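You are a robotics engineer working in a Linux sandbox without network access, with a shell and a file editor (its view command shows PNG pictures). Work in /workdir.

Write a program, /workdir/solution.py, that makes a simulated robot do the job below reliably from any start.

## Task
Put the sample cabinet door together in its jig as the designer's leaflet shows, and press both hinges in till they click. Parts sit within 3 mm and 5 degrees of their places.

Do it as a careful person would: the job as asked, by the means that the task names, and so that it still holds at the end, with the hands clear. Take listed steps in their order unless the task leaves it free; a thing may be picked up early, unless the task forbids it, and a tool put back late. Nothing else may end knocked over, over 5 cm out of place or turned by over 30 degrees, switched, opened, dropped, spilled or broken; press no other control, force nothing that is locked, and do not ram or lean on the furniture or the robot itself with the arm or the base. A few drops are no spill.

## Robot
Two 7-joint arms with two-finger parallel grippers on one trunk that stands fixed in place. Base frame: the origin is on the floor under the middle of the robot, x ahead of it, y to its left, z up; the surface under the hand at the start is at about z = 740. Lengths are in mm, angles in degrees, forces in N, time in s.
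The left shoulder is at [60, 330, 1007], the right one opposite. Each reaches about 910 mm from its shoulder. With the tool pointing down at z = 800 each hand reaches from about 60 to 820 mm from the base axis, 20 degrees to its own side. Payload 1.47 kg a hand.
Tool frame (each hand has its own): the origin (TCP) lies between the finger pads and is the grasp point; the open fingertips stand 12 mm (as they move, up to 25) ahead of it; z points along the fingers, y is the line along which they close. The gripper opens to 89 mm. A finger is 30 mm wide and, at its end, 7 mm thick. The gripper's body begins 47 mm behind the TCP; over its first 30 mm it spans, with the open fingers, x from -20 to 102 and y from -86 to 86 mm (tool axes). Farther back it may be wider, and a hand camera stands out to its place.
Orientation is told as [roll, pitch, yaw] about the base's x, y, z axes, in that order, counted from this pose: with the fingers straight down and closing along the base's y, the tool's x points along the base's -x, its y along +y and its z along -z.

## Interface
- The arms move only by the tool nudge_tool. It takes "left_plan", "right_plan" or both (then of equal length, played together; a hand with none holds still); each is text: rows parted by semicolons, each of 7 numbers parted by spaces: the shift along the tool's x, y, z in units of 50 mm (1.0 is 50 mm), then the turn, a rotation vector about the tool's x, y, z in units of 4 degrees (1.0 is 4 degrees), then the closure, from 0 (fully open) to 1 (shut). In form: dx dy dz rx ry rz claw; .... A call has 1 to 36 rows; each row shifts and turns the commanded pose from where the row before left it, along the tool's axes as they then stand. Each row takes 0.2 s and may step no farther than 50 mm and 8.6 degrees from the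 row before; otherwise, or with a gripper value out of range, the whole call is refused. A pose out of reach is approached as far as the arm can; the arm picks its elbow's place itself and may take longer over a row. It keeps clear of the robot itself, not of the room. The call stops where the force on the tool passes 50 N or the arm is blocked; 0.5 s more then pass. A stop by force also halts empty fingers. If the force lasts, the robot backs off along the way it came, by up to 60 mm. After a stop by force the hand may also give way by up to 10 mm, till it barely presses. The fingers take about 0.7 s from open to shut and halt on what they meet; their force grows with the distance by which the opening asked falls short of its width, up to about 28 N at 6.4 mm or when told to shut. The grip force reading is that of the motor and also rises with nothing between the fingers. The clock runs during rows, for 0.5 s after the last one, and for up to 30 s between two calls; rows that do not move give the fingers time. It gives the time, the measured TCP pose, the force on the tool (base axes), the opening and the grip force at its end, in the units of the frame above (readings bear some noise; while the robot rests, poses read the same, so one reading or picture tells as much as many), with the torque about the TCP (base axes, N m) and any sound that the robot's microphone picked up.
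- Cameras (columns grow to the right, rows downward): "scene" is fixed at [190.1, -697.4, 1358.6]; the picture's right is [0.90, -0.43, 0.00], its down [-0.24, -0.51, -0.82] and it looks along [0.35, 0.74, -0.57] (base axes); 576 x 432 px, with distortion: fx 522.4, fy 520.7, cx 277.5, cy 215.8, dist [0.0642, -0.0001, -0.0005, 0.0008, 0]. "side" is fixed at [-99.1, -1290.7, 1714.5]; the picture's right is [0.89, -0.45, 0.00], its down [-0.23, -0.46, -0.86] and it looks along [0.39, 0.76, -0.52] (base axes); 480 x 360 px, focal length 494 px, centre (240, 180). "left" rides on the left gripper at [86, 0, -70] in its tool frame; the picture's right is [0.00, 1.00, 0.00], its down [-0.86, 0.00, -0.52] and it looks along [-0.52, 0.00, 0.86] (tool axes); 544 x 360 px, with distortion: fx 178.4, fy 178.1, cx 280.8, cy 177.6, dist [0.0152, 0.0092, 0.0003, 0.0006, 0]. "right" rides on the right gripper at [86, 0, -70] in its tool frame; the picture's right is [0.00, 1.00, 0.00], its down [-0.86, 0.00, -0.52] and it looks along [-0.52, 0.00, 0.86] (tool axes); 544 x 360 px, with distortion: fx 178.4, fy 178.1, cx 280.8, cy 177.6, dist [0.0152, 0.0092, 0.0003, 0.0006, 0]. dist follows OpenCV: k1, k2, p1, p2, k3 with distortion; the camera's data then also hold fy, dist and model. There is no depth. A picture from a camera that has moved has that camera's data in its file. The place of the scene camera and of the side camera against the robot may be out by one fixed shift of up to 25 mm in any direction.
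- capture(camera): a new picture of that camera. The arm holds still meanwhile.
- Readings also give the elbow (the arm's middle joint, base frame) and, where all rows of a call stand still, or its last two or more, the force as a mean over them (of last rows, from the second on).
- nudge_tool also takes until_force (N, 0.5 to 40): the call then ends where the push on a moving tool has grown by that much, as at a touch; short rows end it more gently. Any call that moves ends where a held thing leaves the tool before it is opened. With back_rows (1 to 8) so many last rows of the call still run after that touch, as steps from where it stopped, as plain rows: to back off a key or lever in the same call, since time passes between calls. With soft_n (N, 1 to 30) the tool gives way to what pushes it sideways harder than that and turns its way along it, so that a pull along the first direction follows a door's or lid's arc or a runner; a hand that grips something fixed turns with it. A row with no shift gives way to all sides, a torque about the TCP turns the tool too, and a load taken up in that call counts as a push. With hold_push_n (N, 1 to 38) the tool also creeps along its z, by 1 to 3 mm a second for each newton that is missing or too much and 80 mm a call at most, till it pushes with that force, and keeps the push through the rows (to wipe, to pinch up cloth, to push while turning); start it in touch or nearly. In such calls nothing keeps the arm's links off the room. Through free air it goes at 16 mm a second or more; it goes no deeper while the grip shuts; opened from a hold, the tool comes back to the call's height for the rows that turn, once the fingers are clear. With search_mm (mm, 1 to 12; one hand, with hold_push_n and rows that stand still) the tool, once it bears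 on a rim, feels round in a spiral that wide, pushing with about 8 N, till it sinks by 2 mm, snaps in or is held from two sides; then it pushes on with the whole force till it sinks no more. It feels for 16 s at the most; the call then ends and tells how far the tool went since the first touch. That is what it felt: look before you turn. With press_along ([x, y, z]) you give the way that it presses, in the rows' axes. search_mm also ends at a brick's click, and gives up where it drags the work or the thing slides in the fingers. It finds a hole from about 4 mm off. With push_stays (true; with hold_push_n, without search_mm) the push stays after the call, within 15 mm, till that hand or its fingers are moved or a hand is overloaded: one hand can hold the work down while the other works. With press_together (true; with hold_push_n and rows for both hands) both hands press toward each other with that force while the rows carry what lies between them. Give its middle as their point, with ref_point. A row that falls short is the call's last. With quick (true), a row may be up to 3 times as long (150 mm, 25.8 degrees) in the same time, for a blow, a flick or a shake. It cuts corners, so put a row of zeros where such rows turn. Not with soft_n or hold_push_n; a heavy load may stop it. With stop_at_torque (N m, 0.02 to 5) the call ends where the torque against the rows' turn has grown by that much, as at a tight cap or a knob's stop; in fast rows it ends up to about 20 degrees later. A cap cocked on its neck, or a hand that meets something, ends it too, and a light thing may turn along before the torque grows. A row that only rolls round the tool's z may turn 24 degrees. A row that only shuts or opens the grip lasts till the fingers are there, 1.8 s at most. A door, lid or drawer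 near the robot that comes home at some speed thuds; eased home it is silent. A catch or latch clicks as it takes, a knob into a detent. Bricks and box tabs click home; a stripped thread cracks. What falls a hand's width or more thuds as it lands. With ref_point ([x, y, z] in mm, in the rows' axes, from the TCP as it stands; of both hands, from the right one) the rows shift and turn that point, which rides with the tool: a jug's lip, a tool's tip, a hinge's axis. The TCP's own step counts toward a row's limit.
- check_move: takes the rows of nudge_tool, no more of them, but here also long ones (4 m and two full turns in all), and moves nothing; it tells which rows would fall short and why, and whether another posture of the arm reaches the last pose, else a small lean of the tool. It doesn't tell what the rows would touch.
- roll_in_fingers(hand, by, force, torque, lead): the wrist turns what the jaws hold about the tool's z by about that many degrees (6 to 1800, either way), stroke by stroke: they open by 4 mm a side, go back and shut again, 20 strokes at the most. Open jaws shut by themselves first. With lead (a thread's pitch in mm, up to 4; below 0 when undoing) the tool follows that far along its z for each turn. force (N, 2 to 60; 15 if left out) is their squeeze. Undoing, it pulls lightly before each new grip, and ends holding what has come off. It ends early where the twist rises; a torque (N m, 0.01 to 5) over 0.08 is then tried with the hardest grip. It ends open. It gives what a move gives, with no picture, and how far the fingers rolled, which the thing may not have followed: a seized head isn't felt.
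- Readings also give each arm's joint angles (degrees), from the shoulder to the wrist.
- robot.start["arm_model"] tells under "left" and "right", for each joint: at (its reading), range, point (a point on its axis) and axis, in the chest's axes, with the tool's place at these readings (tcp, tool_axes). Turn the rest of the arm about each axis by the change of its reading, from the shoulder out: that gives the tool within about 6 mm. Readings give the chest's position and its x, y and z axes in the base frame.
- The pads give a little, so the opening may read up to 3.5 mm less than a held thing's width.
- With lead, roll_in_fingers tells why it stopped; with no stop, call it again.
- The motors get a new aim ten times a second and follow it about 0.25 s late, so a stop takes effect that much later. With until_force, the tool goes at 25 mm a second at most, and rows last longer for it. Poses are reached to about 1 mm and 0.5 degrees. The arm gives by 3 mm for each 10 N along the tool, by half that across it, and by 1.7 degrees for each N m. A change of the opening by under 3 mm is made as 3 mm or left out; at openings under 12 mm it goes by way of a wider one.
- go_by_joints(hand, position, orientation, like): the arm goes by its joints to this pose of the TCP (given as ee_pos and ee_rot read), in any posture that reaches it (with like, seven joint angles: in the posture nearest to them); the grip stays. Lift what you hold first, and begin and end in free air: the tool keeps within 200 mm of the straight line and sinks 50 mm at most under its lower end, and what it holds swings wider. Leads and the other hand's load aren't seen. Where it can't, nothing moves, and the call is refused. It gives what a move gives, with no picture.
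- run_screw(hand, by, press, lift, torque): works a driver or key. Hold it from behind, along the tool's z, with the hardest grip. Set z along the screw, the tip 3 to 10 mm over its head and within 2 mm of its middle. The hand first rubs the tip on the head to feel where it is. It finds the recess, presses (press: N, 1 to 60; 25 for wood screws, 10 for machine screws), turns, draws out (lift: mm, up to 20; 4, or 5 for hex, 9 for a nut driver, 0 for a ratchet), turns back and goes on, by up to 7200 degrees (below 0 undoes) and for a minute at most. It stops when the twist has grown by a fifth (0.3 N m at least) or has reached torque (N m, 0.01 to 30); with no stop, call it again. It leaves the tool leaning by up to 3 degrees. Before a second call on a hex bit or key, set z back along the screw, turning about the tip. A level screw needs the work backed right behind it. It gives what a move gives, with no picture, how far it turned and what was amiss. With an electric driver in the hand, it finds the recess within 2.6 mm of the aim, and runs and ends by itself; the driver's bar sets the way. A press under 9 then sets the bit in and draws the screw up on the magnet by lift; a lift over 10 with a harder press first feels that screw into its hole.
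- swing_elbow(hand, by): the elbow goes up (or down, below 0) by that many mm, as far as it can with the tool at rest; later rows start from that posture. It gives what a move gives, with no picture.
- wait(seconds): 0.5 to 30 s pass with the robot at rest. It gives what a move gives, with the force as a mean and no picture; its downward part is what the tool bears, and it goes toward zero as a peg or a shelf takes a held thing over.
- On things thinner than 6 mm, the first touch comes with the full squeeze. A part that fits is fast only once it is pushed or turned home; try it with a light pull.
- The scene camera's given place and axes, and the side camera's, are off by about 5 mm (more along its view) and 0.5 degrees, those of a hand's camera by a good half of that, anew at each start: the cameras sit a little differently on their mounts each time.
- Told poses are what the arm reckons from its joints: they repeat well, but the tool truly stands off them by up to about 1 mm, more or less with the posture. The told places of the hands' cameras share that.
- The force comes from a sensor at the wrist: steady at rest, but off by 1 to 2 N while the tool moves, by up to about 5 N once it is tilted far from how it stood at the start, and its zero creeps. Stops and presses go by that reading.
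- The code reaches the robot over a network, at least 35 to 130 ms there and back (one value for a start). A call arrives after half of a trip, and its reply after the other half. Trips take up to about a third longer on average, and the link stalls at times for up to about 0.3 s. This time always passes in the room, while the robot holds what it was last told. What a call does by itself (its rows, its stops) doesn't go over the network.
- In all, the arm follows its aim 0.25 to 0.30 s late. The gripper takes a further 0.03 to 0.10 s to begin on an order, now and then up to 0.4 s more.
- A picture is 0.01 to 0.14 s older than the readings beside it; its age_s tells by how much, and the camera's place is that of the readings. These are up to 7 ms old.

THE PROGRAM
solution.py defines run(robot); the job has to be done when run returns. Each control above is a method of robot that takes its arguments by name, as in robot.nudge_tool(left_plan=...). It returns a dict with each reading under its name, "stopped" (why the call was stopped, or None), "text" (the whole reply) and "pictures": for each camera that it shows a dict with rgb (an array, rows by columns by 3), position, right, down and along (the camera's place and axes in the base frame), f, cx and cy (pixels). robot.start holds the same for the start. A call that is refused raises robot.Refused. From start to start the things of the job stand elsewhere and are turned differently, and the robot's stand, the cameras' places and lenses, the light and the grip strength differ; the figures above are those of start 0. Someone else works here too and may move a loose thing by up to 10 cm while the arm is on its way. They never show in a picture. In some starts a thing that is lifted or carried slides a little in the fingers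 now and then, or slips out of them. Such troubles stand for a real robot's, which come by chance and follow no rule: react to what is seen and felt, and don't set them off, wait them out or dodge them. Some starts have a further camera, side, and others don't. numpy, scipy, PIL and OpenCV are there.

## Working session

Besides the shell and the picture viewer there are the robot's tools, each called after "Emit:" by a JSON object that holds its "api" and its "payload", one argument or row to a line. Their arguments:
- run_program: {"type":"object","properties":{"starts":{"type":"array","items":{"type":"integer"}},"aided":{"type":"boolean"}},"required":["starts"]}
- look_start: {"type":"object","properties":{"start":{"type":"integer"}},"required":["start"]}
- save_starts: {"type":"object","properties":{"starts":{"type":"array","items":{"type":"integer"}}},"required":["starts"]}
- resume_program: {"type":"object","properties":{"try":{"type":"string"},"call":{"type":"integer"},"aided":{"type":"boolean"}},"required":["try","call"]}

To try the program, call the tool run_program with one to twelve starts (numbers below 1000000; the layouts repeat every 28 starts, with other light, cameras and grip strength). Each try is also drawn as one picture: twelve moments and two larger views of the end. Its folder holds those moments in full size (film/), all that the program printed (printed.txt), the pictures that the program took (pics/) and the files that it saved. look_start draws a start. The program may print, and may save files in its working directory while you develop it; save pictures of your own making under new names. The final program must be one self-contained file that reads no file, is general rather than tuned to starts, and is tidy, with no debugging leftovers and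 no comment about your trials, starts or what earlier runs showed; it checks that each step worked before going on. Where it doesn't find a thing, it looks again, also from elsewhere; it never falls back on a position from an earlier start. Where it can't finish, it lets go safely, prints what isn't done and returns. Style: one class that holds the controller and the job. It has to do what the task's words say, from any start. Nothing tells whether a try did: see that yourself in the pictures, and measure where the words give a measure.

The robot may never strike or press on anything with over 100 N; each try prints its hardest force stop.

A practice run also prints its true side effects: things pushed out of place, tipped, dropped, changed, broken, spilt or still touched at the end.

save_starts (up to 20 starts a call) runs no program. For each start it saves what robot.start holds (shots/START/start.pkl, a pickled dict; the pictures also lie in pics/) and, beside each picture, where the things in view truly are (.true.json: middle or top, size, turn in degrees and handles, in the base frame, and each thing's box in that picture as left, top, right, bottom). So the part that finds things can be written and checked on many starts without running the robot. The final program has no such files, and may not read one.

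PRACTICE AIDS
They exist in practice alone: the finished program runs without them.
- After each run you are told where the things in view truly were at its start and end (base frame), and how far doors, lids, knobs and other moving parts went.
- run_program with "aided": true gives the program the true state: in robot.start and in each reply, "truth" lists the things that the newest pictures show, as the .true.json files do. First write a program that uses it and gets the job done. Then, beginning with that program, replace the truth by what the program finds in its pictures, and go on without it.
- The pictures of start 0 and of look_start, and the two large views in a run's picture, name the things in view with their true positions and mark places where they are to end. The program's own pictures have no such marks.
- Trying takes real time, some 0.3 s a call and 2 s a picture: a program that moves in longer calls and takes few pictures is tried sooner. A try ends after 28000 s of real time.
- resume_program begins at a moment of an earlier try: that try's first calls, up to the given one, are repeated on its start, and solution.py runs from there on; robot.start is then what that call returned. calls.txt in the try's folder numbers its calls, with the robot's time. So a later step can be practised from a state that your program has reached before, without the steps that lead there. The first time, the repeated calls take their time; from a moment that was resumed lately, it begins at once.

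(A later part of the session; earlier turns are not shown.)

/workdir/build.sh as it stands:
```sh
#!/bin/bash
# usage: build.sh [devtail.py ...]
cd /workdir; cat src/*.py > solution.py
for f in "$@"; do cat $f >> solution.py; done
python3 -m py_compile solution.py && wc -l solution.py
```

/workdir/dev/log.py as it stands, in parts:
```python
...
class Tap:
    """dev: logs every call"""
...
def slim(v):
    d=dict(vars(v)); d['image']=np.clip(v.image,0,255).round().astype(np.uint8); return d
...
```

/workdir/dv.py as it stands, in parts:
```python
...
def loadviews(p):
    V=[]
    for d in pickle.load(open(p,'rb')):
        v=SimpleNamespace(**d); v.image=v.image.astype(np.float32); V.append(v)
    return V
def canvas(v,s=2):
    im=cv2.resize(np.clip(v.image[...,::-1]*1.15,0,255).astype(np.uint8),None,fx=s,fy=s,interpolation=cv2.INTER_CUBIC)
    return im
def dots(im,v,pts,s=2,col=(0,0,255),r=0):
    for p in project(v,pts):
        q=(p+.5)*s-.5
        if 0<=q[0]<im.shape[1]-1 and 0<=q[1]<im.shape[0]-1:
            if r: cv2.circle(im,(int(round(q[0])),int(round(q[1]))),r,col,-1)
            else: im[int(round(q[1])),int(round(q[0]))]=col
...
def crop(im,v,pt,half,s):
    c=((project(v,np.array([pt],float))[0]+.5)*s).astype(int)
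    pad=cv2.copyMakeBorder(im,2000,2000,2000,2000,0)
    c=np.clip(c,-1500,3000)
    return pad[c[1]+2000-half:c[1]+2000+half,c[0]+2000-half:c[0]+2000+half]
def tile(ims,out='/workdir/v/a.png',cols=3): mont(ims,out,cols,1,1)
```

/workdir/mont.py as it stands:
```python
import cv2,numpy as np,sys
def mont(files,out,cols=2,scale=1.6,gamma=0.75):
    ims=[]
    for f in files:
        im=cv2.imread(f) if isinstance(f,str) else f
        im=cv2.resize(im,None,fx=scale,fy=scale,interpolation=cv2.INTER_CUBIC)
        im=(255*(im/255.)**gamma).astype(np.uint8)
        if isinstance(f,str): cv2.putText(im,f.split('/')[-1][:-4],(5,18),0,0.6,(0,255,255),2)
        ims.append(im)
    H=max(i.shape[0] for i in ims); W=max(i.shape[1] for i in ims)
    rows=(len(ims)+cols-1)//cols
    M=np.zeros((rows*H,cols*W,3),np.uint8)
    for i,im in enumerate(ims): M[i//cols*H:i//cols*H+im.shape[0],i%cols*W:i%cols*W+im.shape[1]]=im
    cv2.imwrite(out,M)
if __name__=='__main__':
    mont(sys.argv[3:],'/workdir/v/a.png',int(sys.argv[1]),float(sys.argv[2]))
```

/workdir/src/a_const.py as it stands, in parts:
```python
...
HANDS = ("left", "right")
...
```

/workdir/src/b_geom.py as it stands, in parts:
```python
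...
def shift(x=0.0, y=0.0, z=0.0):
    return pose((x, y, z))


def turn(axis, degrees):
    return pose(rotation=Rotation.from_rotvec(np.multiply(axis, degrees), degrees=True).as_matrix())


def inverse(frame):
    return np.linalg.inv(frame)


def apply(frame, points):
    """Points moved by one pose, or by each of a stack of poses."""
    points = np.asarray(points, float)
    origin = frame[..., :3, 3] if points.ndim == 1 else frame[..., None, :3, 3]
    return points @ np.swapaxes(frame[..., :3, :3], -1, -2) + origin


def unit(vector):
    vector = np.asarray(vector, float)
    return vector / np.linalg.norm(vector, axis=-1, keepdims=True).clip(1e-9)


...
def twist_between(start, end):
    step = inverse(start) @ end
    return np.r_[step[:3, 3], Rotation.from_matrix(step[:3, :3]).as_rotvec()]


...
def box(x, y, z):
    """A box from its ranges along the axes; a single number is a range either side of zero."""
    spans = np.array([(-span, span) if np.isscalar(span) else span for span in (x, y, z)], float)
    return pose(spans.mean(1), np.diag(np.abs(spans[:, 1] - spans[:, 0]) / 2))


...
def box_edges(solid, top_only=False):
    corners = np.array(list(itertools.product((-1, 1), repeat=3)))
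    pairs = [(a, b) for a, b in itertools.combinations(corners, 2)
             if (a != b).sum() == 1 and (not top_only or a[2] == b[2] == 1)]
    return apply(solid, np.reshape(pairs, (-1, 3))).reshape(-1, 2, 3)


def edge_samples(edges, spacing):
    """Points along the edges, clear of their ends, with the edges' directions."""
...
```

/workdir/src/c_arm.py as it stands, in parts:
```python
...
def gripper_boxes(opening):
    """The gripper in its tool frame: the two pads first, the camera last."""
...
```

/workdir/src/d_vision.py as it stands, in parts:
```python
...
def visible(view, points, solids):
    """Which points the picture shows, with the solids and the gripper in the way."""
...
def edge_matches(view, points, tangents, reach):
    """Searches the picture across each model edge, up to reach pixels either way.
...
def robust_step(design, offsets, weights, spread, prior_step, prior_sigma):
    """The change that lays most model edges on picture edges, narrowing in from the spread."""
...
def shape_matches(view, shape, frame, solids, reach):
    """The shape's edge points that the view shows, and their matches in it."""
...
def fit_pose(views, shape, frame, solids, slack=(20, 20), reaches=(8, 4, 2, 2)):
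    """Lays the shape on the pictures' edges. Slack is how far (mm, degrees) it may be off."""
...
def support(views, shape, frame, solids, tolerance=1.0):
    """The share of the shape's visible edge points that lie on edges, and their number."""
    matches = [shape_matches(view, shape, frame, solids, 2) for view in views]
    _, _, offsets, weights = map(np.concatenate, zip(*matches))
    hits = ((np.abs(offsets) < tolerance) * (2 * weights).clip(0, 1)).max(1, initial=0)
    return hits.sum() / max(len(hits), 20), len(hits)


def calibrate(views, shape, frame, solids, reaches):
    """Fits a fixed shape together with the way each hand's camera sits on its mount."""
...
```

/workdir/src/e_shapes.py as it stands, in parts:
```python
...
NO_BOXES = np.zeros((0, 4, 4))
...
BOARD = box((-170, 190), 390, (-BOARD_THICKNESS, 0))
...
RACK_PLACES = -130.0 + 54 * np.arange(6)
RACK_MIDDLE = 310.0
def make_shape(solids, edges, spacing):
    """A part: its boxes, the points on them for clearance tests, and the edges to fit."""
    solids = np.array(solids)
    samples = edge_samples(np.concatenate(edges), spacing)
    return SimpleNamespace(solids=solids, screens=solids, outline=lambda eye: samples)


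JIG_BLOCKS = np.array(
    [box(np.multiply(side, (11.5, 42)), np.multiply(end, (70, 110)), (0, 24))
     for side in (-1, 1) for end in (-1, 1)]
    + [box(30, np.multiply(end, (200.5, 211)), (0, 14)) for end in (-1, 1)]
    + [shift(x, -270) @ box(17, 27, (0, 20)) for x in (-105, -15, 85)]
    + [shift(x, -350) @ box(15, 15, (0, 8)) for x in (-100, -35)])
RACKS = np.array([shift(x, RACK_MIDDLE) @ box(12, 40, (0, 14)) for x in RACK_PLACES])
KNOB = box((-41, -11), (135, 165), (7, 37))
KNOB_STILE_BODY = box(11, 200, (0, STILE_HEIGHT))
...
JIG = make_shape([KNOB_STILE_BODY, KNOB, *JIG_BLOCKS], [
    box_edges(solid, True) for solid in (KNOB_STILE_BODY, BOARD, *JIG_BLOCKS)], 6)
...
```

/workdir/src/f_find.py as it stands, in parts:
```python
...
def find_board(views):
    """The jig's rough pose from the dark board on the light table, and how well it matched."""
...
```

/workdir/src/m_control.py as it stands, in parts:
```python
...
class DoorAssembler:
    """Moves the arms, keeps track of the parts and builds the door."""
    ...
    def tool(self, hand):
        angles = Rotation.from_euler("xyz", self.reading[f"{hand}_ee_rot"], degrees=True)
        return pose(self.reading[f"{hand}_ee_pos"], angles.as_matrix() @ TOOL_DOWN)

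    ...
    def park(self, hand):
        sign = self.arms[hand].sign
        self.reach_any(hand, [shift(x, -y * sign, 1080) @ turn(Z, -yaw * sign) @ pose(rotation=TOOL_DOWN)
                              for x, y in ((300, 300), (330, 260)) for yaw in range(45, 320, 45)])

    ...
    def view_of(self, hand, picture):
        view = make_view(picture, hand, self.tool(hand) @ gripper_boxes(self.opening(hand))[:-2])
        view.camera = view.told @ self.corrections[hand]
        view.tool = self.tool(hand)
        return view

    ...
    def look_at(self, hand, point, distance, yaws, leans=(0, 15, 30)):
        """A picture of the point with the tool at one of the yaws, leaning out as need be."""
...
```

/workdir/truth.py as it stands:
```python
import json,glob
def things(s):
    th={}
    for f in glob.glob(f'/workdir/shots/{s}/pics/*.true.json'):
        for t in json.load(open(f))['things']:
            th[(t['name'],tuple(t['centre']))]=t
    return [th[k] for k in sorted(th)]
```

View /workdir/v/a.png

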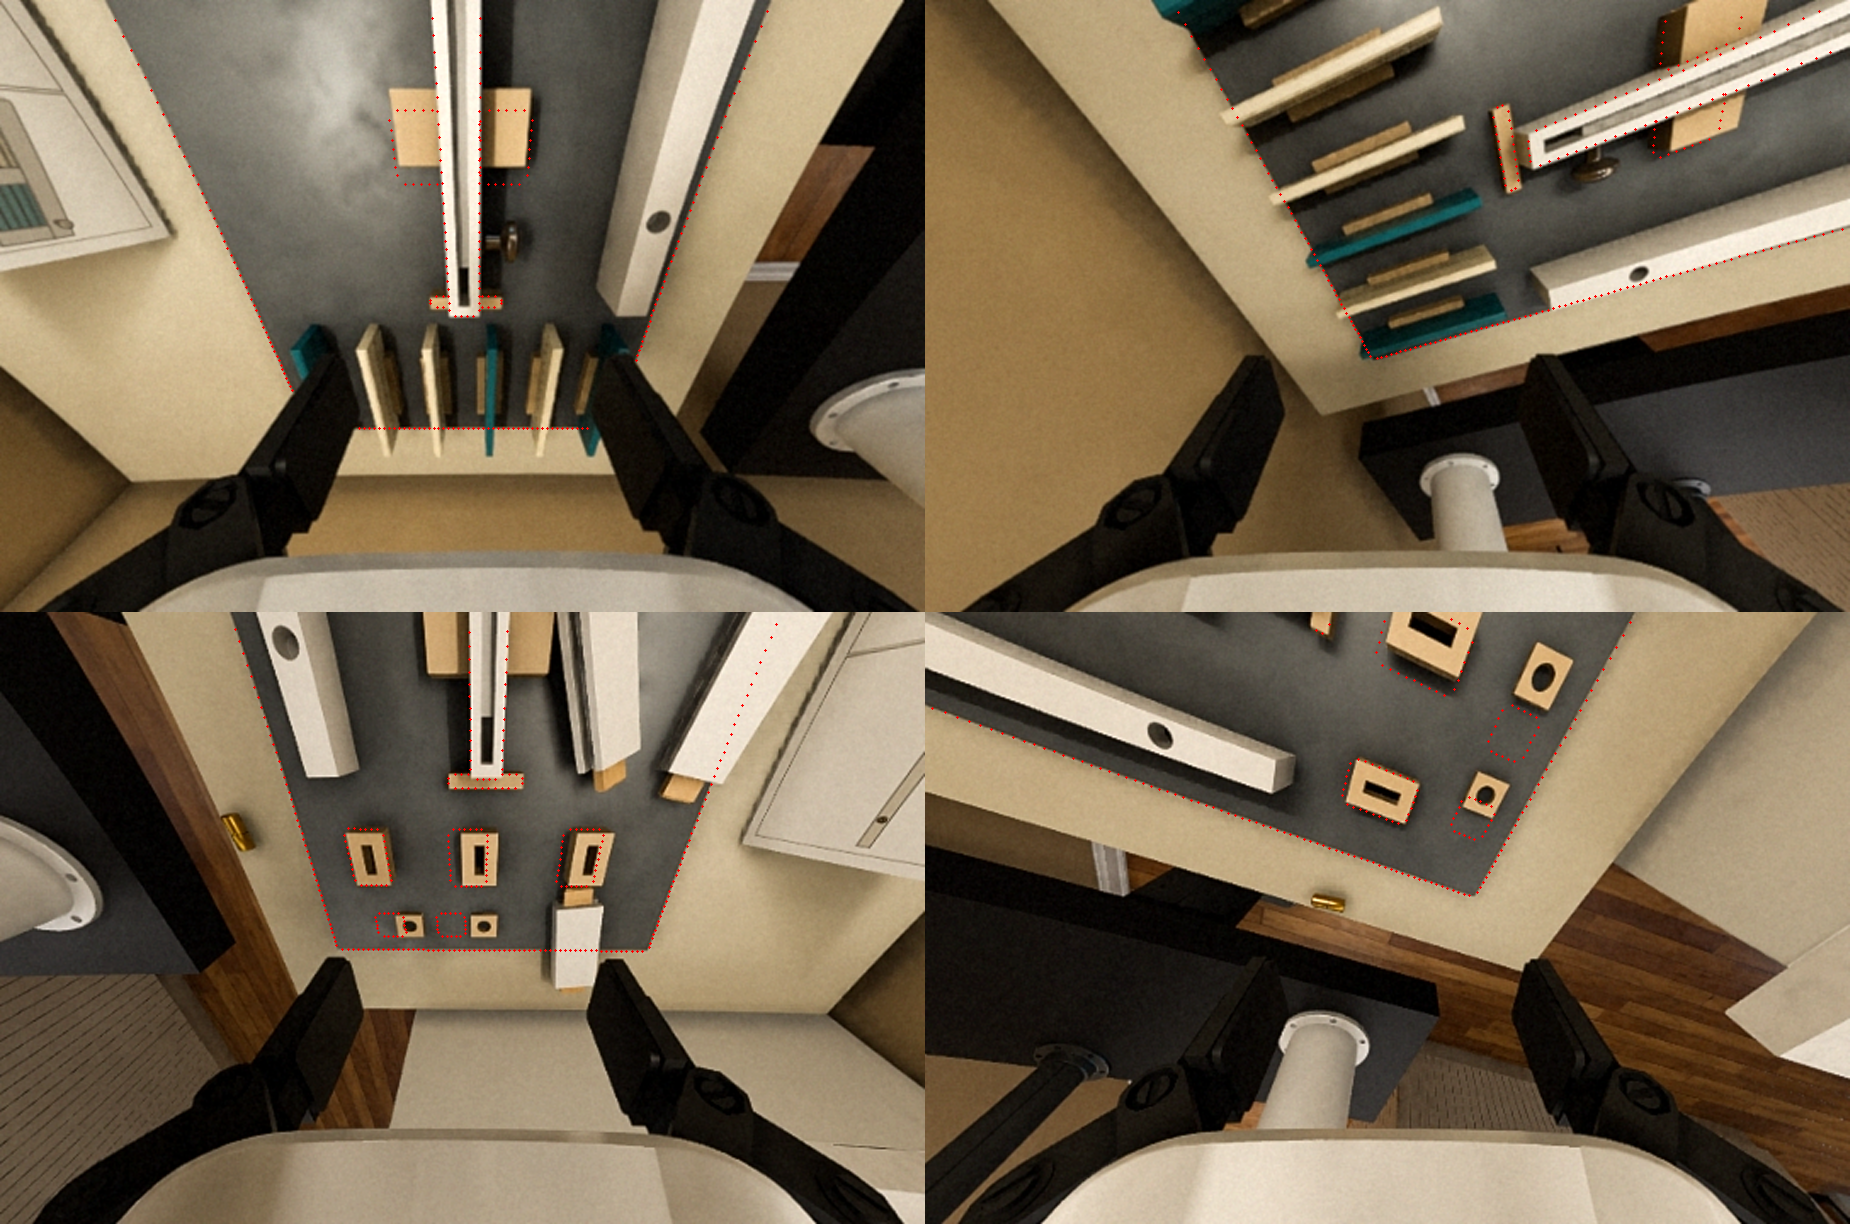

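```bash
cd /workdir && cat >> dv.py <<'EOF'
def fitbox(V,J,b,solids=NO_BOXES,reaches=(6,4,3,2,2),top=True,free=(0,1,2,3,5)):
    b=np.array(b,float)
    def samp(b):
        B=box(b[0:2],b[2:4],b[4:6]); E=box_edges(B,top)
        return B,E
    for reach in reaches:
        B,E=samp(b); cnt=[max(1,round(np.linalg.norm(e[1]-e[0])/2.5)) for e in E]
        def pts(b):
            E=samp(b)[1]
            return apply(J,np.concatenate([e[0]+((np.arange(c)+1.5)/(c+2))[:,None]*(e[1]-e[0]) for e,c in zip(E,cnt)]))
        T=np.concatenate([np.tile(unit(e[1]-e[0]),(c,1)) for e,c in zip(E,cnt)])@J[:3,:3].T
        P=pts(b); D=np.stack([(pts(b+0.01*np.eye(6)[k])-P)/0.01 for k in free],-1)
        rows=[]
        for v in V:
            m=visible(v,P,np.concatenate([solids,[J@B]]))
            if m.sum()<3: continue
            sl,o,w=edge_matches(v,P[m],T[m],reach)
            rows.append((np.einsum('ni,nik->nk',sl,D[m]),o,w))
        A,o,w=map(np.concatenate,zip(*rows))
        b[list(free)]+=robust_step(A,o,w,reach/2,np.zeros(len(free)),np.full(len(free),10.))
    return b
EOF
cat > t1.py <<'EOF'
exec(open('dv.py').read())
S=make_shape([KNOB_STILE_BODY],[box_edges(KNOB_STILE_BODY,True),box_edges(box(4.5,191.5,(0,45)),True),box_edges(BOARD,True)],5)
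for s in (2,22):
    V=loadviews(f'runs/007_start{s}/views.pkl')
    J0,_=find_board(V[:2])
    J,C=calibrate(V,S,J0,NO_BOXES,(8,6,4,3,2,2))
    print(J[:3,3],np.degrees(twist_between(np.eye(4),J)[3:]))
    for h in HANDS: tw=twist_between(np.eye(4),C[h]); print(h,tw[:3],np.degrees(tw[3:]))
    so=J@np.array([KNOB_STILE_BODY])
    for n,b in [('board',(-170,190,-390,390,-9,0)),('stile',(-11,11,-200,200,0,45)),
      ('blk++',(11,42,60,100,0,24)),('blk-+',(-42,-11,60,100,0,24)),('blk+-',(11,42,-100,-60,0,24)),('blk--',(-42,-11,-100,-60,0,24)),('blk+-',(11,42,-140,-100,0,24)),('blk--',(-42,-11,-140,-100,0,24)),
      ('end+',(-30,30,200,211,0,14)),('end-',(-30,30,-211,-200,0,14)),
      ('h1',(-117,-85,-295,-245,0,20)),('h2',(-22,10,-295,-245,0,20)),('h3',(75,107,-295,-245,0,20)),
      ('p1',(-95,-65,-365,-335,0,8)),('p2',(-15,15,-365,-335,0,8))]+[(f'slat{i}',(x-4,x+4,237,383,0,40)) for i,x in enumerate(RACK_PLACES)]+[(f'rack{i}',(x-13,x+13,280,340,0,14)) for i,x in enumerate(RACK_PLACES[1:4:2])]:
        print(n,fitbox(V[2:],J,b,NO_BOXES if n=='stile' else so,reaches=(3,2,2,2) if n[:4] in('slat','stil') else (6,4,3,2,2)).round(1))
EOF
python3 t1.py
```

```text
[615.6  -30.21 747.27] [ 0.07 -0.15 -0.16]
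left [1.91 0.47 0.93] [ 0.01  0.02 -0.05]
right [-0.42  1.61 -0.14] [-0.2   0.02  0.07]
board [-170.1  190.2 -390.5  390.6   -9.    -0.5]
stile [ -11.3   11.4 -200.1  200.6    0.    45.3]
blk++ [ 10.   40.2  60.4 100.2   0.   23.8]
blk-+ [-40.1 -11.6  60.1 100.1   0.   23.7]
blk+- [ 10.9  37.2 -99.9 -73.4   0.   24.3]
blk-- [ -42.4   -7.2 -100.1  -70.6    0.    24.1]
blk+- [   8.5   40.4 -136.7 -100.2    0.    23.7]
blk-- [ -40.   -11.3 -140.3 -100.2    0.    23.8]
end+ [-30.   30.2 201.1 212.5   0.   15.4]
end- [ -29.9   30.3 -212.4 -200.8    0.    15.5]
h1 [-112.4  -73.1 -297.1 -247.8    0.    19.9]
h2 [ -20.9   11.5 -297.5 -247.3    0.    20.3]
h3 [  79.1  111.6 -297.6 -246.9    0.    19.7]
p1 [ -93.8  -65.4 -366.4 -338.1    0.     8.6]
p2 [ -13.9   14.5 -366.6 -338.1    0.     8.2]
slat0 [-134.9 -125.9  237.   383.6    0.    39. ]
slat1 [-79.9 -71.8 236.9 384.3   0.   38.8]
slat2 [-25.7 -17.9 237.1 384.2   0.   38.5]
slat3 [ 28.3  36.3 237.1 384.1   0.   38.7]
slat4 [ 82.1  90.2 237.1 383.3   0.   39.2]
slat5 [136.1 144.3 237.2 383.7   0.   39. ]
rack0 [-89.4 -63.1 270.8 350.8   0.   11.3]
rack1 [ 25.7  45.2 270.9 349.1   0.   16.6]
[513.08 -30.37 749.38] [-0.24  0.05  0.14]
left [-3.01 -2.38  1.33] [-0.42  0.43  0.2 ]
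right [ 1.74  4.94 -3.71] [-0.24 -0.14 -0.46]
board [-170.   189.8 -390.   390.4   -9.    -0.3]
stile [ -11.    11.1 -200.3  200.3    0.    45.5]
blk++ [  8.3  40.   60.2 100.    0.   23.7]
blk-+ [-39.9 -11.   59.8  99.7   0.   24. ]
blk+- [   7.9   43.4 -100.3  -64.9    0.    23.1]
blk-- [ -32.5  -10.9 -100.9  -65.8    0.    18.8]
blk+- [   8.7   39.8 -140.2 -100.2    0.    23.5]
blk-- [ -39.7  -11.1 -140.2 -100.3    0.    23.7]
end+ [-29.8  35.9 201.  212.4   0.   15.2]
end- [ -29.9   29.9 -212.1 -201.     0.    15.9]
h1 [-120.6  -88.7 -296.8 -247.1    0.    20.8]
h2 [ -21.    11.1 -296.8 -247.1    0.    20.6]
h3 [  78.9  110.9 -297.2 -247.5    0.    19.9]
p1 [ -93.6  -65.7 -365.4 -337.5    0.     9.1]
p2 [ -14.3   13.6 -365.7 -337.9    0.     8. ]
slat0 [-134.1 -127.5  236.8  383.2    0.    39.1]
slat1 [-80.4 -73.5 230.5 378.8   0.   40.9]
slat2 [-25.8 -20.1 235.8 381.    0.   39.5]
slat3 [ 27.7  34.  230.7 380.1   0.   40.8]
slat4 [ 83.3  89.8 237.  386.7   0.   37.1]
slat5 [140.9 143.2 236.2 383.4   0.   40. ]
rack0 [-89.8 -64.2 267.3 345.1   0.   13.9]
rack1 [ 24.   40.4 284.1 356.8   0.    6.4]
```

```bash
cd /workdir && python3 - <<'EOF'
import re
s=open('src/e_shapes.py').read()
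a=s.index('JIG_BLOCKS = '); b=s.index('KNOB = box')
s=s[:a]+'''JIG_BLOCKS = np.array(
    [shift(x, y) @ box(14.5, 20, (0, 24)) for x in (-25.5, 25.5) for y in (-120, 80)]
    + [shift(0, y) @ box(30, 5.5, (0, 16)) for y in (-206.5, 206.5)]
    + [shift(x, -272) @ box(16, 25, (0, 20)) for x in (-105, -5, 95)]
    + [shift(x, -352) @ box(14, 14, (0, 8)) for x in (-80, 0)])
RACKS = np.array([shift(x, RACK_MIDDLE) @ box(13, 40, (0, 12)) for x in RACK_PLACES])
'''+s[b:]
open('src/e_shapes.py','w').write(s)
EOF
cat > t1.py <<'EOF'
exec(open('dv.py').read())
rng=np.random.default_rng(0)
for s in (2,22):
    V=loadviews(f'runs/007_start{s}/views.pkl')
    J0,_=find_board(V[:2])
    for k in range(4):
        J,C=calibrate(V,JIG,J0@shift(*rng.normal(0,3,2)),NO_BOXES,(8,6,6,4,4,3,3,2,2,2))
        print(J[:3,3],np.degrees(twist_between(np.eye(4),J)[3:]),*[np.r_[tw[:3],np.degrees(tw[3:])] for tw in [twist_between(np.eye(4),C[h]) for h in HANDS]],round(support(V,JIG,J,NO_BOXES,.5)[0],3))
    # per view residual pose
    for v in V:
        T=fit_pose([v],JIG,J,NO_BOXES,(3,1),(2,2,2)); tw=twist_between(v.camera,J@inverse(T)@v.camera)
        m=shape_matches(v,JIG,J,NO_BOXES,2); o=m[2][:,0]; o=o[np.abs(o)<1]
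        print('  ',v.hand,tw[:3],np.degrees(tw[3:]),'rms %.2f'%o.std(),len(o),len(m[2]))
EOF
python3 t1.py
```

```text
[615.59 -30.25 747.53] [ 0.06 -0.14 -0.13] [ 2.02  0.7   0.67  0.02  0.02 -0.07] [-0.66  1.73 -0.33 -0.2   0.05  0.05] 0.712
[615.59 -30.25 747.53] [ 0.06 -0.14 -0.13] [ 2.02  0.7   0.67  0.02  0.02 -0.07] [-0.66  1.73 -0.33 -0.2   0.05  0.05] 0.711
[615.59 -30.25 747.53] [ 0.06 -0.14 -0.13] [ 2.02  0.7   0.67  0.02  0.02 -0.07] [-0.66  1.73 -0.33 -0.2   0.05  0.05] 0.712
[615.59 -30.25 747.53] [ 0.06 -0.14 -0.13] [ 2.02  0.7   0.67  0.02  0.02 -0.07] [-0.66  1.73 -0.33 -0.2   0.05  0.05] 0.711
   left [ 0.42 -1.59  0.34] [-0.07 -0.03 -0.1 ] rms 0.27 435 629
   right [ 1.03 -0.89 -0.25] [-0.11 -0.03  0.01] rms 0.30 553 662
   left [-0.25 -0.74 -0.66] [-0.2  -0.01 -0.04] rms 0.29 382 436
   left [-0.   -0.52 -0.3 ] [-0.09  0.04  0.  ] rms 0.24 233 250
   left [ 0.75 -0.2   0.17] [-0.08 -0.01 -0.08] rms 0.36 220 248
   left [1.38 0.5  1.21] [ 0.3  -0.21 -0.17] rms 0.36 226 318
   left [-0.27 -0.02  0.37] [-0.08  0.04 -0.02] rms 0.40 344 541
   right [ 0.44 -0.21 -0.04] [-0.09 -0.04 -0.01] rms 0.28 370 425
   right [-0.1   0.15 -0.31] [ 0.09 -0.01  0.  ] rms 0.23 276 331
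   right [-0.28 -0.32 -0.04] [-0.11 -0.02 -0.  ] rms 0.24 166 193
   right [ 1.03 -0.88  0.36] [-0.18 -0.12  0.  ] rms 0.30 421 537
   right [ 0.48 -1.5  -0.21] [-0.28 -0.08  0.02] rms 0.34 389 521
   right [ 0.08 -0.54 -0.54] [-0.13 -0.09 -0.01] rms 0.35 286 321
   right [0.17 1.16 0.19] [ 0.17 -0.04 -0.04] rms 0.39 429 546
[514.08 -30.88 746.64] [-0.19  0.11 -0.15] [ 1.16  0.08  5.66 -0.15  0.05  0.45] [ 2.    3.32 -1.49 -0.28 -0.28 -0.24] 0.728
[514.08 -30.88 746.64] [-0.19  0.12 -0.15] [ 1.16  0.08  5.66 -0.15  0.05  0.45] [ 2.    3.32 -1.49 -0.28 -0.28 -0.24] 0.727
[514.08 -30.88 746.64] [-0.19  0.12 -0.15] [ 1.16  0.08  5.66 -0.15  0.05  0.45] [ 2.    3.32 -1.49 -0.28 -0.28 -0.24] 0.727
[514.08 -30.88 746.64] [-0.19  0.12 -0.15] [ 1.16  0.08  5.66 -0.15  0.05  0.45] [ 2.    3.32 -1.49 -0.28 -0.28 -0.24] 0.728
   left [ 1.58 -0.04 -0.85] [ 0.01 -0.01 -0.05] rms 0.37 559 628
   right [ 0.   -1.21 -0.38] [-0.14  0.06  0.01] rms 0.28 567 676
   left [ 0.72 -0.06 -0.41] [ 0.01 -0.05  0.02] rms 0.29 396 447
   left [-0.2   0.64 -0.07] [ 0.06  0.09 -0.03] rms 0.27 242 256
   left [-1.24 -1.19  0.14] [-0.11  0.07  0.07] rms 0.54 181 238
   left [-0.02  0.53  0.71] [ 0.02 -0.06  0.  ] rms 0.40 243 314
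   left [-0.13 -0.38 -0.22] [-0.03 -0.03 -0.01] rms 0.22 461 538
   right [-0.52 -0.12 -0.48] [-0.17  0.01  0.03] rms 0.18 397 436
   right [-0.83  1.07 -0.03] [0.09 0.11 0.08] rms 0.28 310 340
   right [-0.65  0.97 -0.6 ] [0.03 0.16 0.11] rms 0.42 191 192
   right [ 1.51 -1.56  0.44] [-0.26 -0.14 -0.02] rms 0.33 456 544
   right [ 0.72 -0.59  0.32] [-0.05 -0.06 -0.02] rms 0.32 412 519
   right [-0.4   0.04 -0.07] [ 0.05 -0.08 -0.  ] rms 0.43 303 311
   right [ 0.17  0.53 -0.38] [ 0.12 -0.05 -0.09] rms 0.20 498 545
```

```bash
cd /workdir && cat > t1.py <<'EOF'
exec(open('dv.py').read())
V=loadviews('runs/007_start2/views.pkl')
J0,_=find_board(V[:2])
J,C=calibrate(V,JIG,J0,NO_BOXES,(8,6,6,4,4,3,3,2,2,2))
ims=[]
for i in (4,8):
    v=V[i]; v.camera=shift(0,0,1.5)@v.camera
    v.image=255*(v.image.clip(0,255)/255)**0.5
    s=6; im=canvas(v,s)
    G=v.tool@gripper_boxes(88.8)
    p,_=edge_samples(np.concatenate([box_edges(b) for b in G[:2]]),1.0); dots(im,v,p,s,(0,0,255),1)
    for y in (-46,46): ims.append(crop(im,v,apply(v.tool,(0,y,-2)),330,s))
tile(ims,cols=2)
EOF
python3 t1.py
```

```text
(no output)
```

View /workdir/v/a.png

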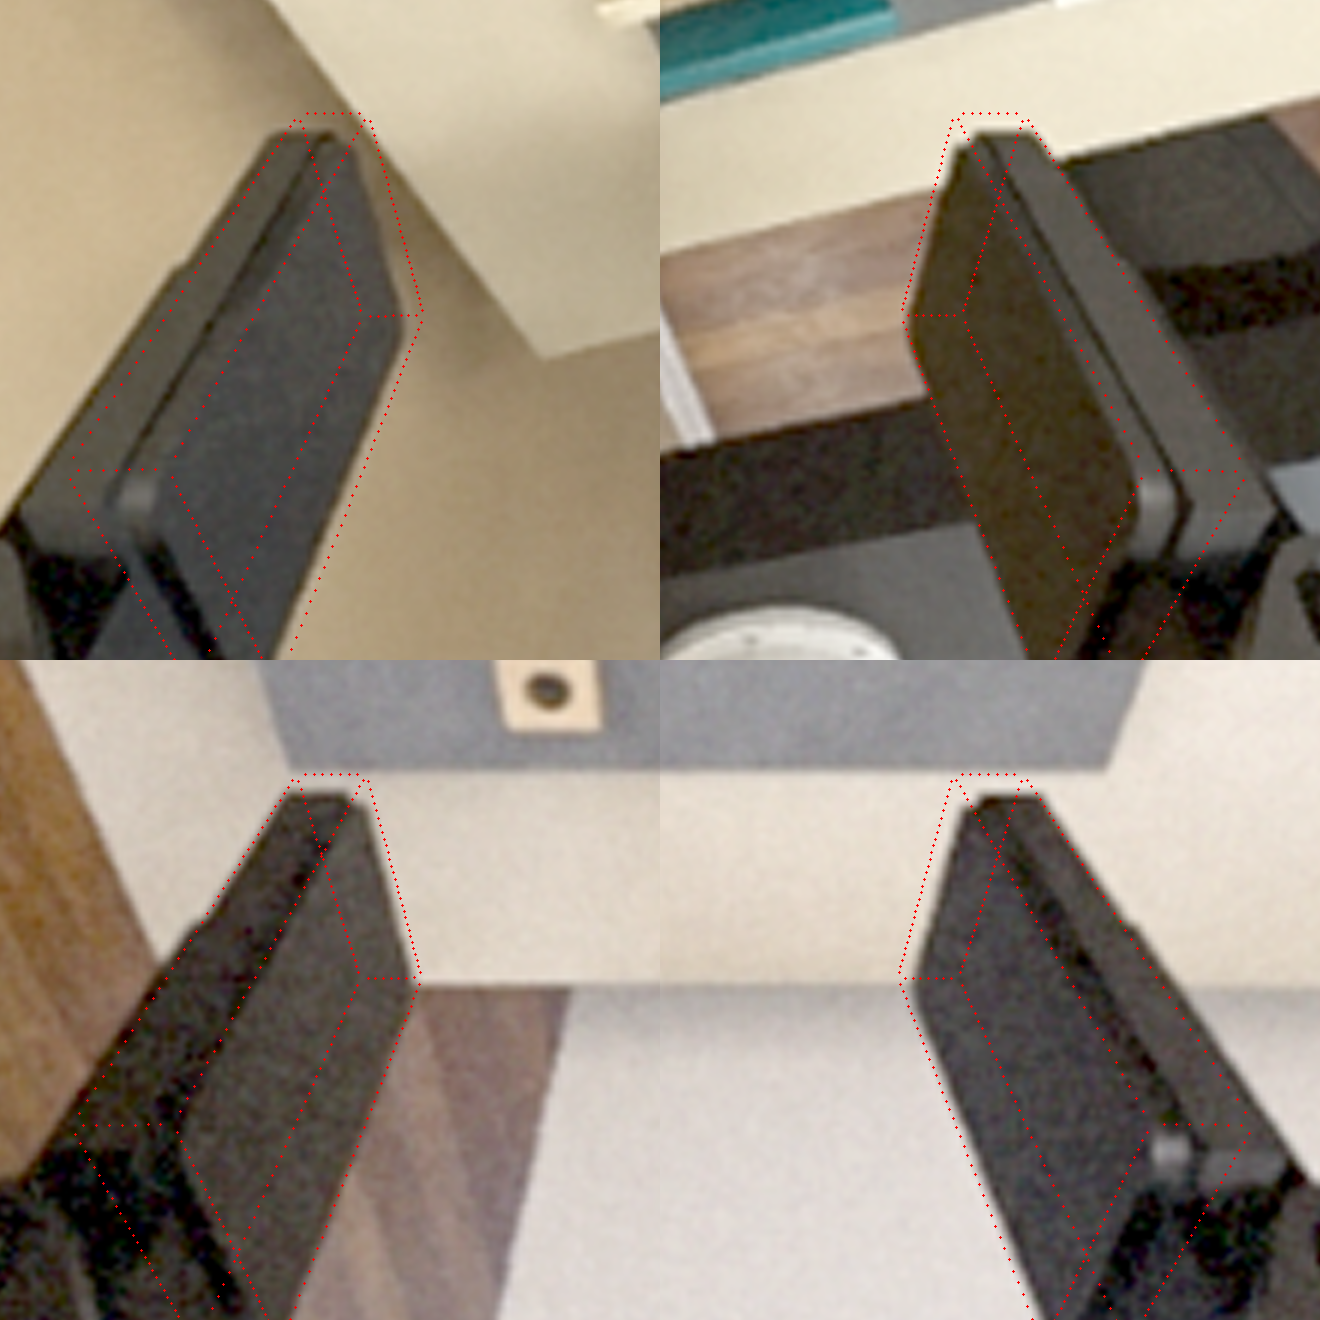

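```bash
cd /workdir && cat > t1.py <<'EOF'
exec(open('dv.py').read())
print([ (t['name'],t.get('size'),t.get('turn',t.get('yaw'))) for t in things(0)])
print(things(0)[0])
for s in range(28):
    T=things(s); K=np.array([t for t in T if t['name']=='knob stile'][0]['centre'])+(15,0,0); K[2]=749
    f=lambda t:'(%d,%d,%d)'%tuple(np.array(t['centre'])-K)
    yaw=lambda t:[v for k,v in t.items() if k in('turn','yaw','turn_deg','yaw_deg')][0]
    print(s,K[:2].astype(int),*[t['name'][0].upper()+f(t)+'%d'%yaw(t) for t in T if 'rail' in t['name'] or t['name'] in('hinge','leaflet') or 'leaf' in t['name']])
EOF
python3 t1.py
```

```text
[('barrel hinge', [14.0, 14.0, 32.0], 55.0), ('barrel hinge', [14.0, 14.0, 32.0], -145.0), ('beadboard slat', [146.0, 8.0, 40.0], -90.0), ('beadboard slat', [146.0, 8.0, 40.0], -90.0), ('beadboard slat', [146.0, 8.0, 40.0], -90.0), ('beadboard slat', [146.0, 8.0, 40.0], -90.0), ('beadboard slat', [146.0, 8.0, 40.0], -90.0), ('beadboard slat', [146.0, 8.0, 40.0], -90.0), ('door kit board', [780.0, 360.0, 33.0], -90.0), ('end rail', [45.0, 22.0, 143.0], -171.0), ('end rail', [45.0, 22.0, 143.0], 153.0), ('hinge stile', [400.0, 22.0, 45.0], -99.0), ('knob stile', [400.0, 52.0, 45.0], -90.0), ('middle rail', [45.0, 22.0, 143.0], 85.0)]
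{'name': 'barrel hinge', 'centre': [662.0, -266.0, 756.0], 'size': [14.0, 14.0, 32.0], 'yaw': 55.0, 'tilt': 90, 'foot_top_z': [749.0, 763.0], 'box': [98, 207, 113, 218]}
0 [615  20] E(-45,-324,11)-171 E(145,-173,11)153 M(134,-83,11)85
1 [615  20] E(-137,-397,10)55 E(-128,-209,22)-119 M(130,-38,11)132
2 [615 -30] E(31,-157,42)-129 E(138,-91,11)154 M(-105,-270,31)-95
3 [615 -30] E(183,-52,11)-5 E(186,-220,11)17 M(-56,-270,11)18
4 [515  20] E(137,-344,11)75 E(171,-263,11)-144 M(164,-61,11)118
5 [565  20] E(-185,-203,8)160 E(145,-313,11)12 M(178,-69,11)172
6 [565  20] E(-53,-384,22)-103 E(147,-242,11)26 M(120,-123,11)-96
7 [565  20] E(109,-173,11)173 E(170,-321,11)142 M(28,-148,50)-89
8 [615  70] E(-73,-280,31)-106 E(3,-235,24)-90 M(-149,-383,11)35
9 [515 -30] E(175,-230,11)70 E(185,-73,11)-3 M(134,-130,11)15
10 [515 -30] E(47,-107,37)101 E(176,-170,11)-24 M(66,-188,19)-29
11 [615 -30] E(75,-392,11)121 E(116,-95,11)154 M(170,-170,11)-10
12 [665  20] E(-158,-137,11)177 E(150,-120,11)-121 M(-209,-204,6)-149
13 [615  20] E(60,5,19)32 E(155,-115,11)132 M(-180,-368,10)152
14 [615 -30] E(-167,-152,11)-170 E(50,-243,11)175 M(188,-140,11)-155
15 [515  70] E(-186,-9,8)17 E(-181,-178,9)156 M(43,-356,11)170
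16 [615 -30] E(-219,-329,2)155 E(153,-304,11)118 M(-141,-258,24)58
17 [665  20] E(-153,-343,11)101 E(121,-346,11)102 M(92,-122,19)140
18 [515  20] E(-80,-195,46)-96 E(151,-433,7)-148 M(56,-241,11)163
19 [665  20] E(-64,-262,20)-176 E(68,-372,11)-99 M(-159,-385,11)-87
20 [615  20] E(81,-130,11)152 E(109,-44,11)-89 M(-178,-208,9)175
21 [615  70] E(-100,-255,31)-19 E(190,-270,11)2 M(72,-407,8)-111
22 [515 -30] E(100,-374,11)7 E(172,-152,11)168 M(76,-141,22)18
23 [615  20] E(113,-196,11)116 E(130,-60,11)-26 M(-72,-348,19)109
24 [615  20] E(-162,-378,11)54 E(160,-293,11)1 M(111,-147,11)179
25 [615 -30] E(74,-35,11)52 E(83,-158,11)-36 M(145,-173,11)166
26 [565 -30] E(25,-363,18)-78 E(50,-398,63)10 M(-176,-139,10)-156
27 [615 -30] E(-13,-286,31)-18 E(97,9,11)-22 M(64,-176,11)167
```

```bash
cd /workdir && grep -rl leaflet runs/*/printed.txt shots/*/pics/*.true.json | head -3; python3 mont.py 2 1.7 runs/007_start22/pics/000_scene.png runs/007_start22/pics/000_right.png runs/007_start22/pics/003_left.png runs/007_start22/pics/0[12]*_right.png 2>&1; ls runs/007_start22/pics/*.png; python3 - <<'EOF'
import glob
from mont import mont
f=sorted(glob.glob('runs/007_start22/pics/*_right.png'))
mont(['runs/007_start22/pics/000_scene.png',f[0],f[1],f[-1]],'v/a.png',2,1.6)
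EOF
```

```text
[ WARN:0@0.055] global loadsave.cpp:275 findDecoder imread_('runs/007_start22/pics/003_left.png'): can't open/read file: check file path/integrity
Traceback (most recent call last):
  File "/workdir/mont.py", line 16, in <module>
    mont(sys.argv[3:],'/workdir/v/a.png',int(sys.argv[1]),float(sys.argv[2]))
    ~~~~^^^^^^^^^^^^^^^^^^^^^^^^^^^^^^^^^^^^^^^^^^^^^^^^^^^^^^^^^^^^^^^^^^^^^
  File "/workdir/mont.py", line 6, in mont
    im=cv2.resize(im,None,fx=scale,fy=scale,interpolation=cv2.INTER_CUBIC)
cv2.error: OpenCV(4.12.0) /io/opencv/modules/imgproc/src/resize.cpp:4208: error: (-215:Assertion failed) !ssize.empty() in function 'resize'

runs/007_start22/pics/000_left.png
runs/007_start22/pics/000_right.png
runs/007_start22/pics/000_scene.png
runs/007_start22/pics/000_side.png
runs/007_start22/pics/002_left.png
runs/007_start22/pics/004_left.png
runs/007_start22/pics/007_left.png
runs/007_start22/pics/009_left.png
runs/007_start22/pics/011_left.png
runs/007_start22/pics/019_right.png
runs/007_start22/pics/021_right.png
runs/007_start22/pics/023_right.png
runs/007_start22/pics/026_right.png
runs/007_start22/pics/028_right.png
runs/007_start22/pics/030_right.png
runs/007_start22/pics/033_right.png
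```

View /workdir/v/a.png

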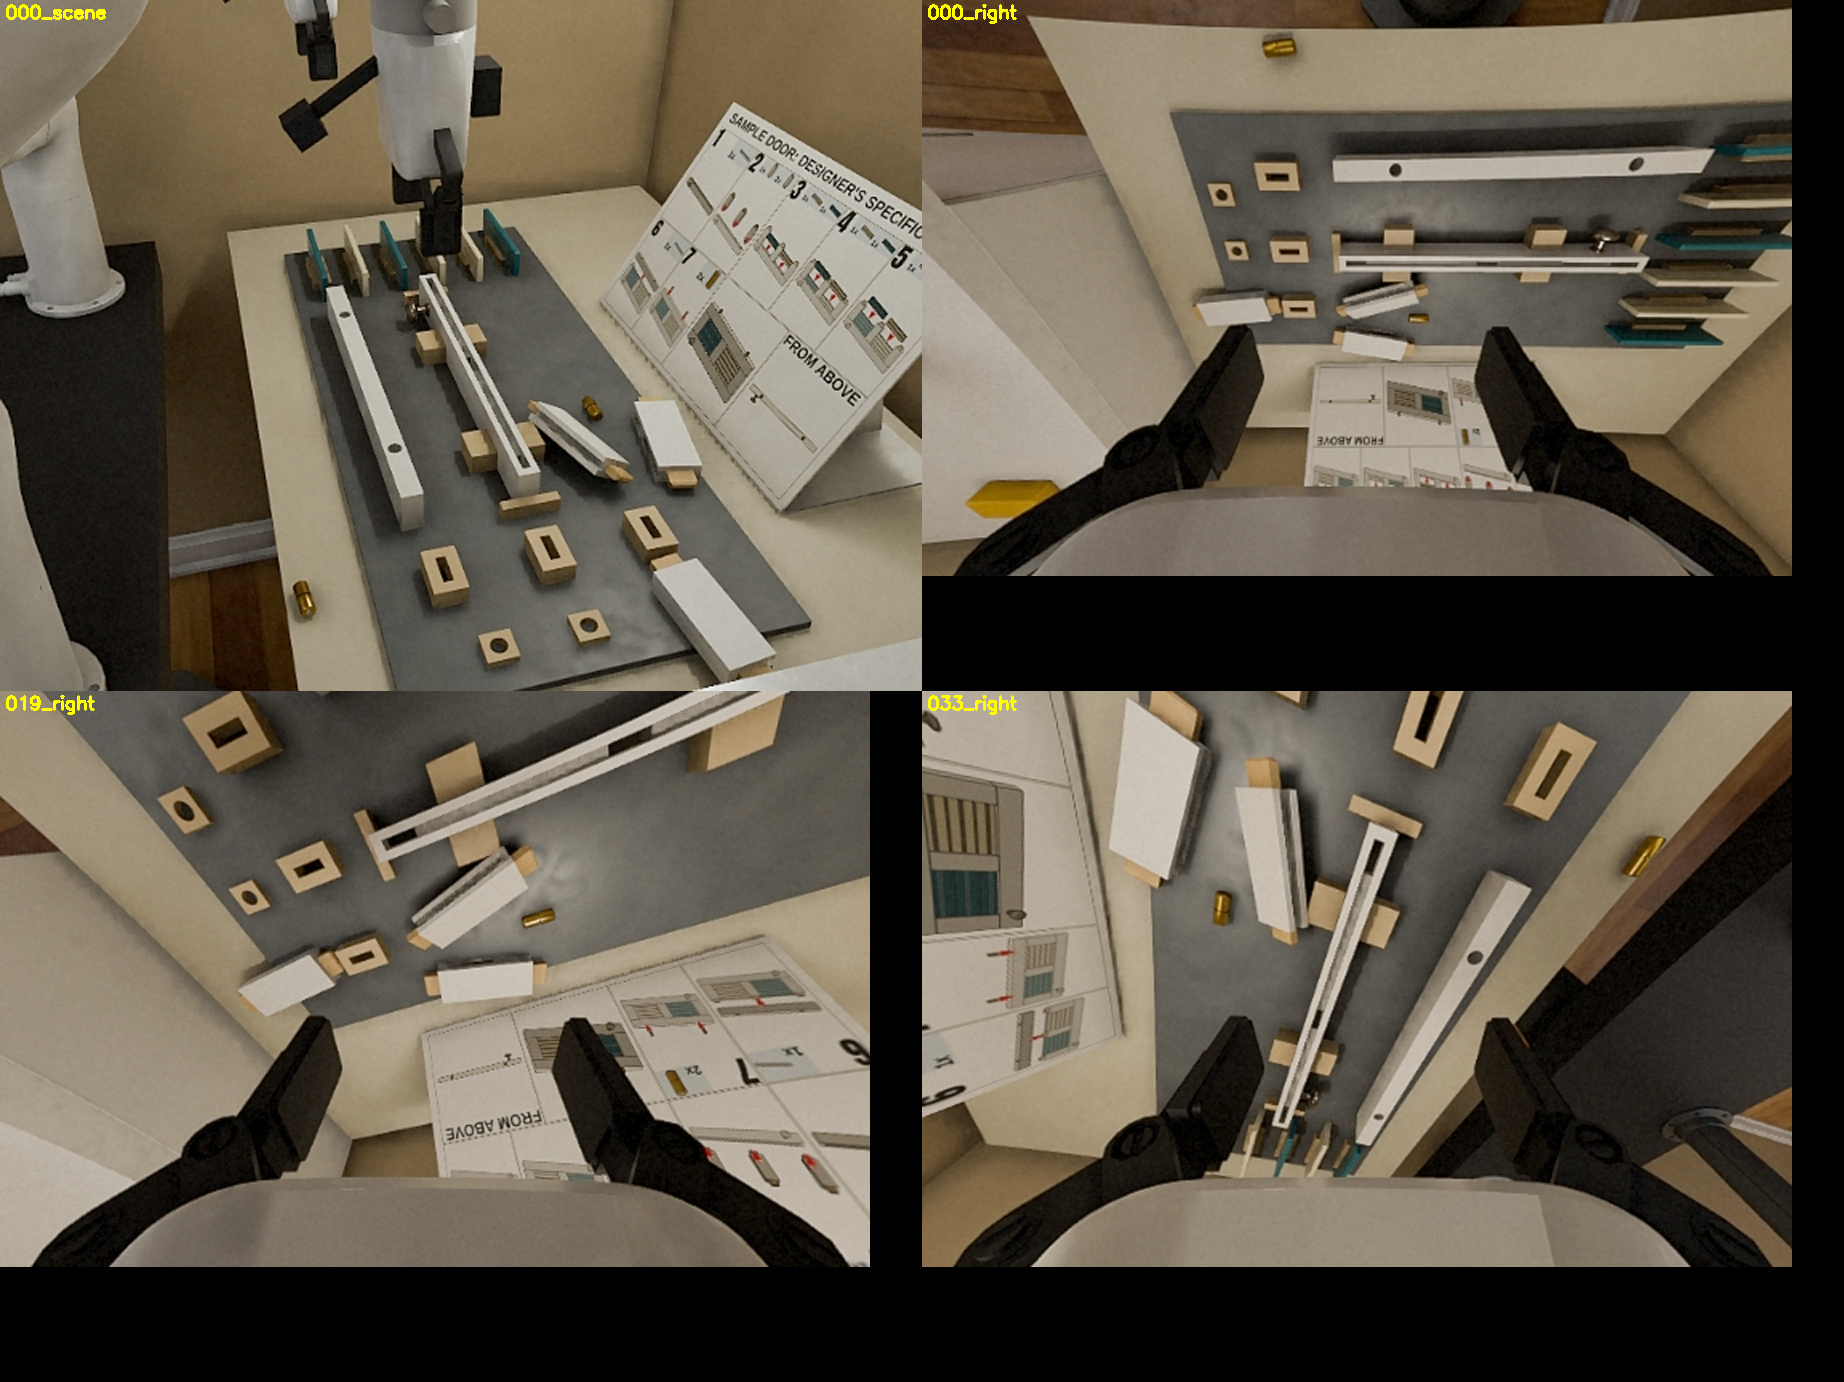

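```bash
cd /workdir && cat > dev/survey0.py <<'EOF'
def run(robot):
    A=DoorAssembler(Tap(robot))
    V=[A.view_of(h,robot.start['pictures'][h]) for h in HANDS]
    J,_=find_board(V)
    fits=[fit_pose(V,JIG,J@shift(0,dy),NO_BOXES,((20,20,5),(.2,.2,3)),(4,3,2)) for dy in (0,-40,-20,20,40)]
    A.jig=max(fits,key=lambda T:support(V,JIG,T,NO_BOXES)[0])
    A.leaflet=np.array([A.jig@shift(235,0,-9)@turn(Y,28)@box((0,20),260,(0,320)),A.jig@box((-240,240),(-450,400),(0,100))])
    for x,y,yaw,d in [(0,60,10,260),(0,150,90,220),(0,260,180,260),(0,80,270,220)]:
        V.append(A.look_at('left',apply(A.jig,(x,y,20)),d,[yaw,yaw+20 if yaw<180 else yaw-20]))
    A.park('left')
    for x,y,yaw,d in [(80,-120,-10,260),(70,-330,-10,260),(-130,-300,-10,260),(0,-320,-90,260),(110,-300,180,260),(110,-60,180,260),(-120,-100,180,260),(0,-150,90,260)]:
        V.append(A.look_at('right',apply(A.jig,(x,y,20)),d,[yaw,yaw-20 if yaw<=0 else yaw+20]))
    if any(v is None for v in V): print([v is not None for v in V])
    pickle.dump([slim(v) for v in V if v],open('views.pkl','wb'))
EOF
./build.sh dev/log.py dev/survey0.py
```

```text
751 solution.py
```

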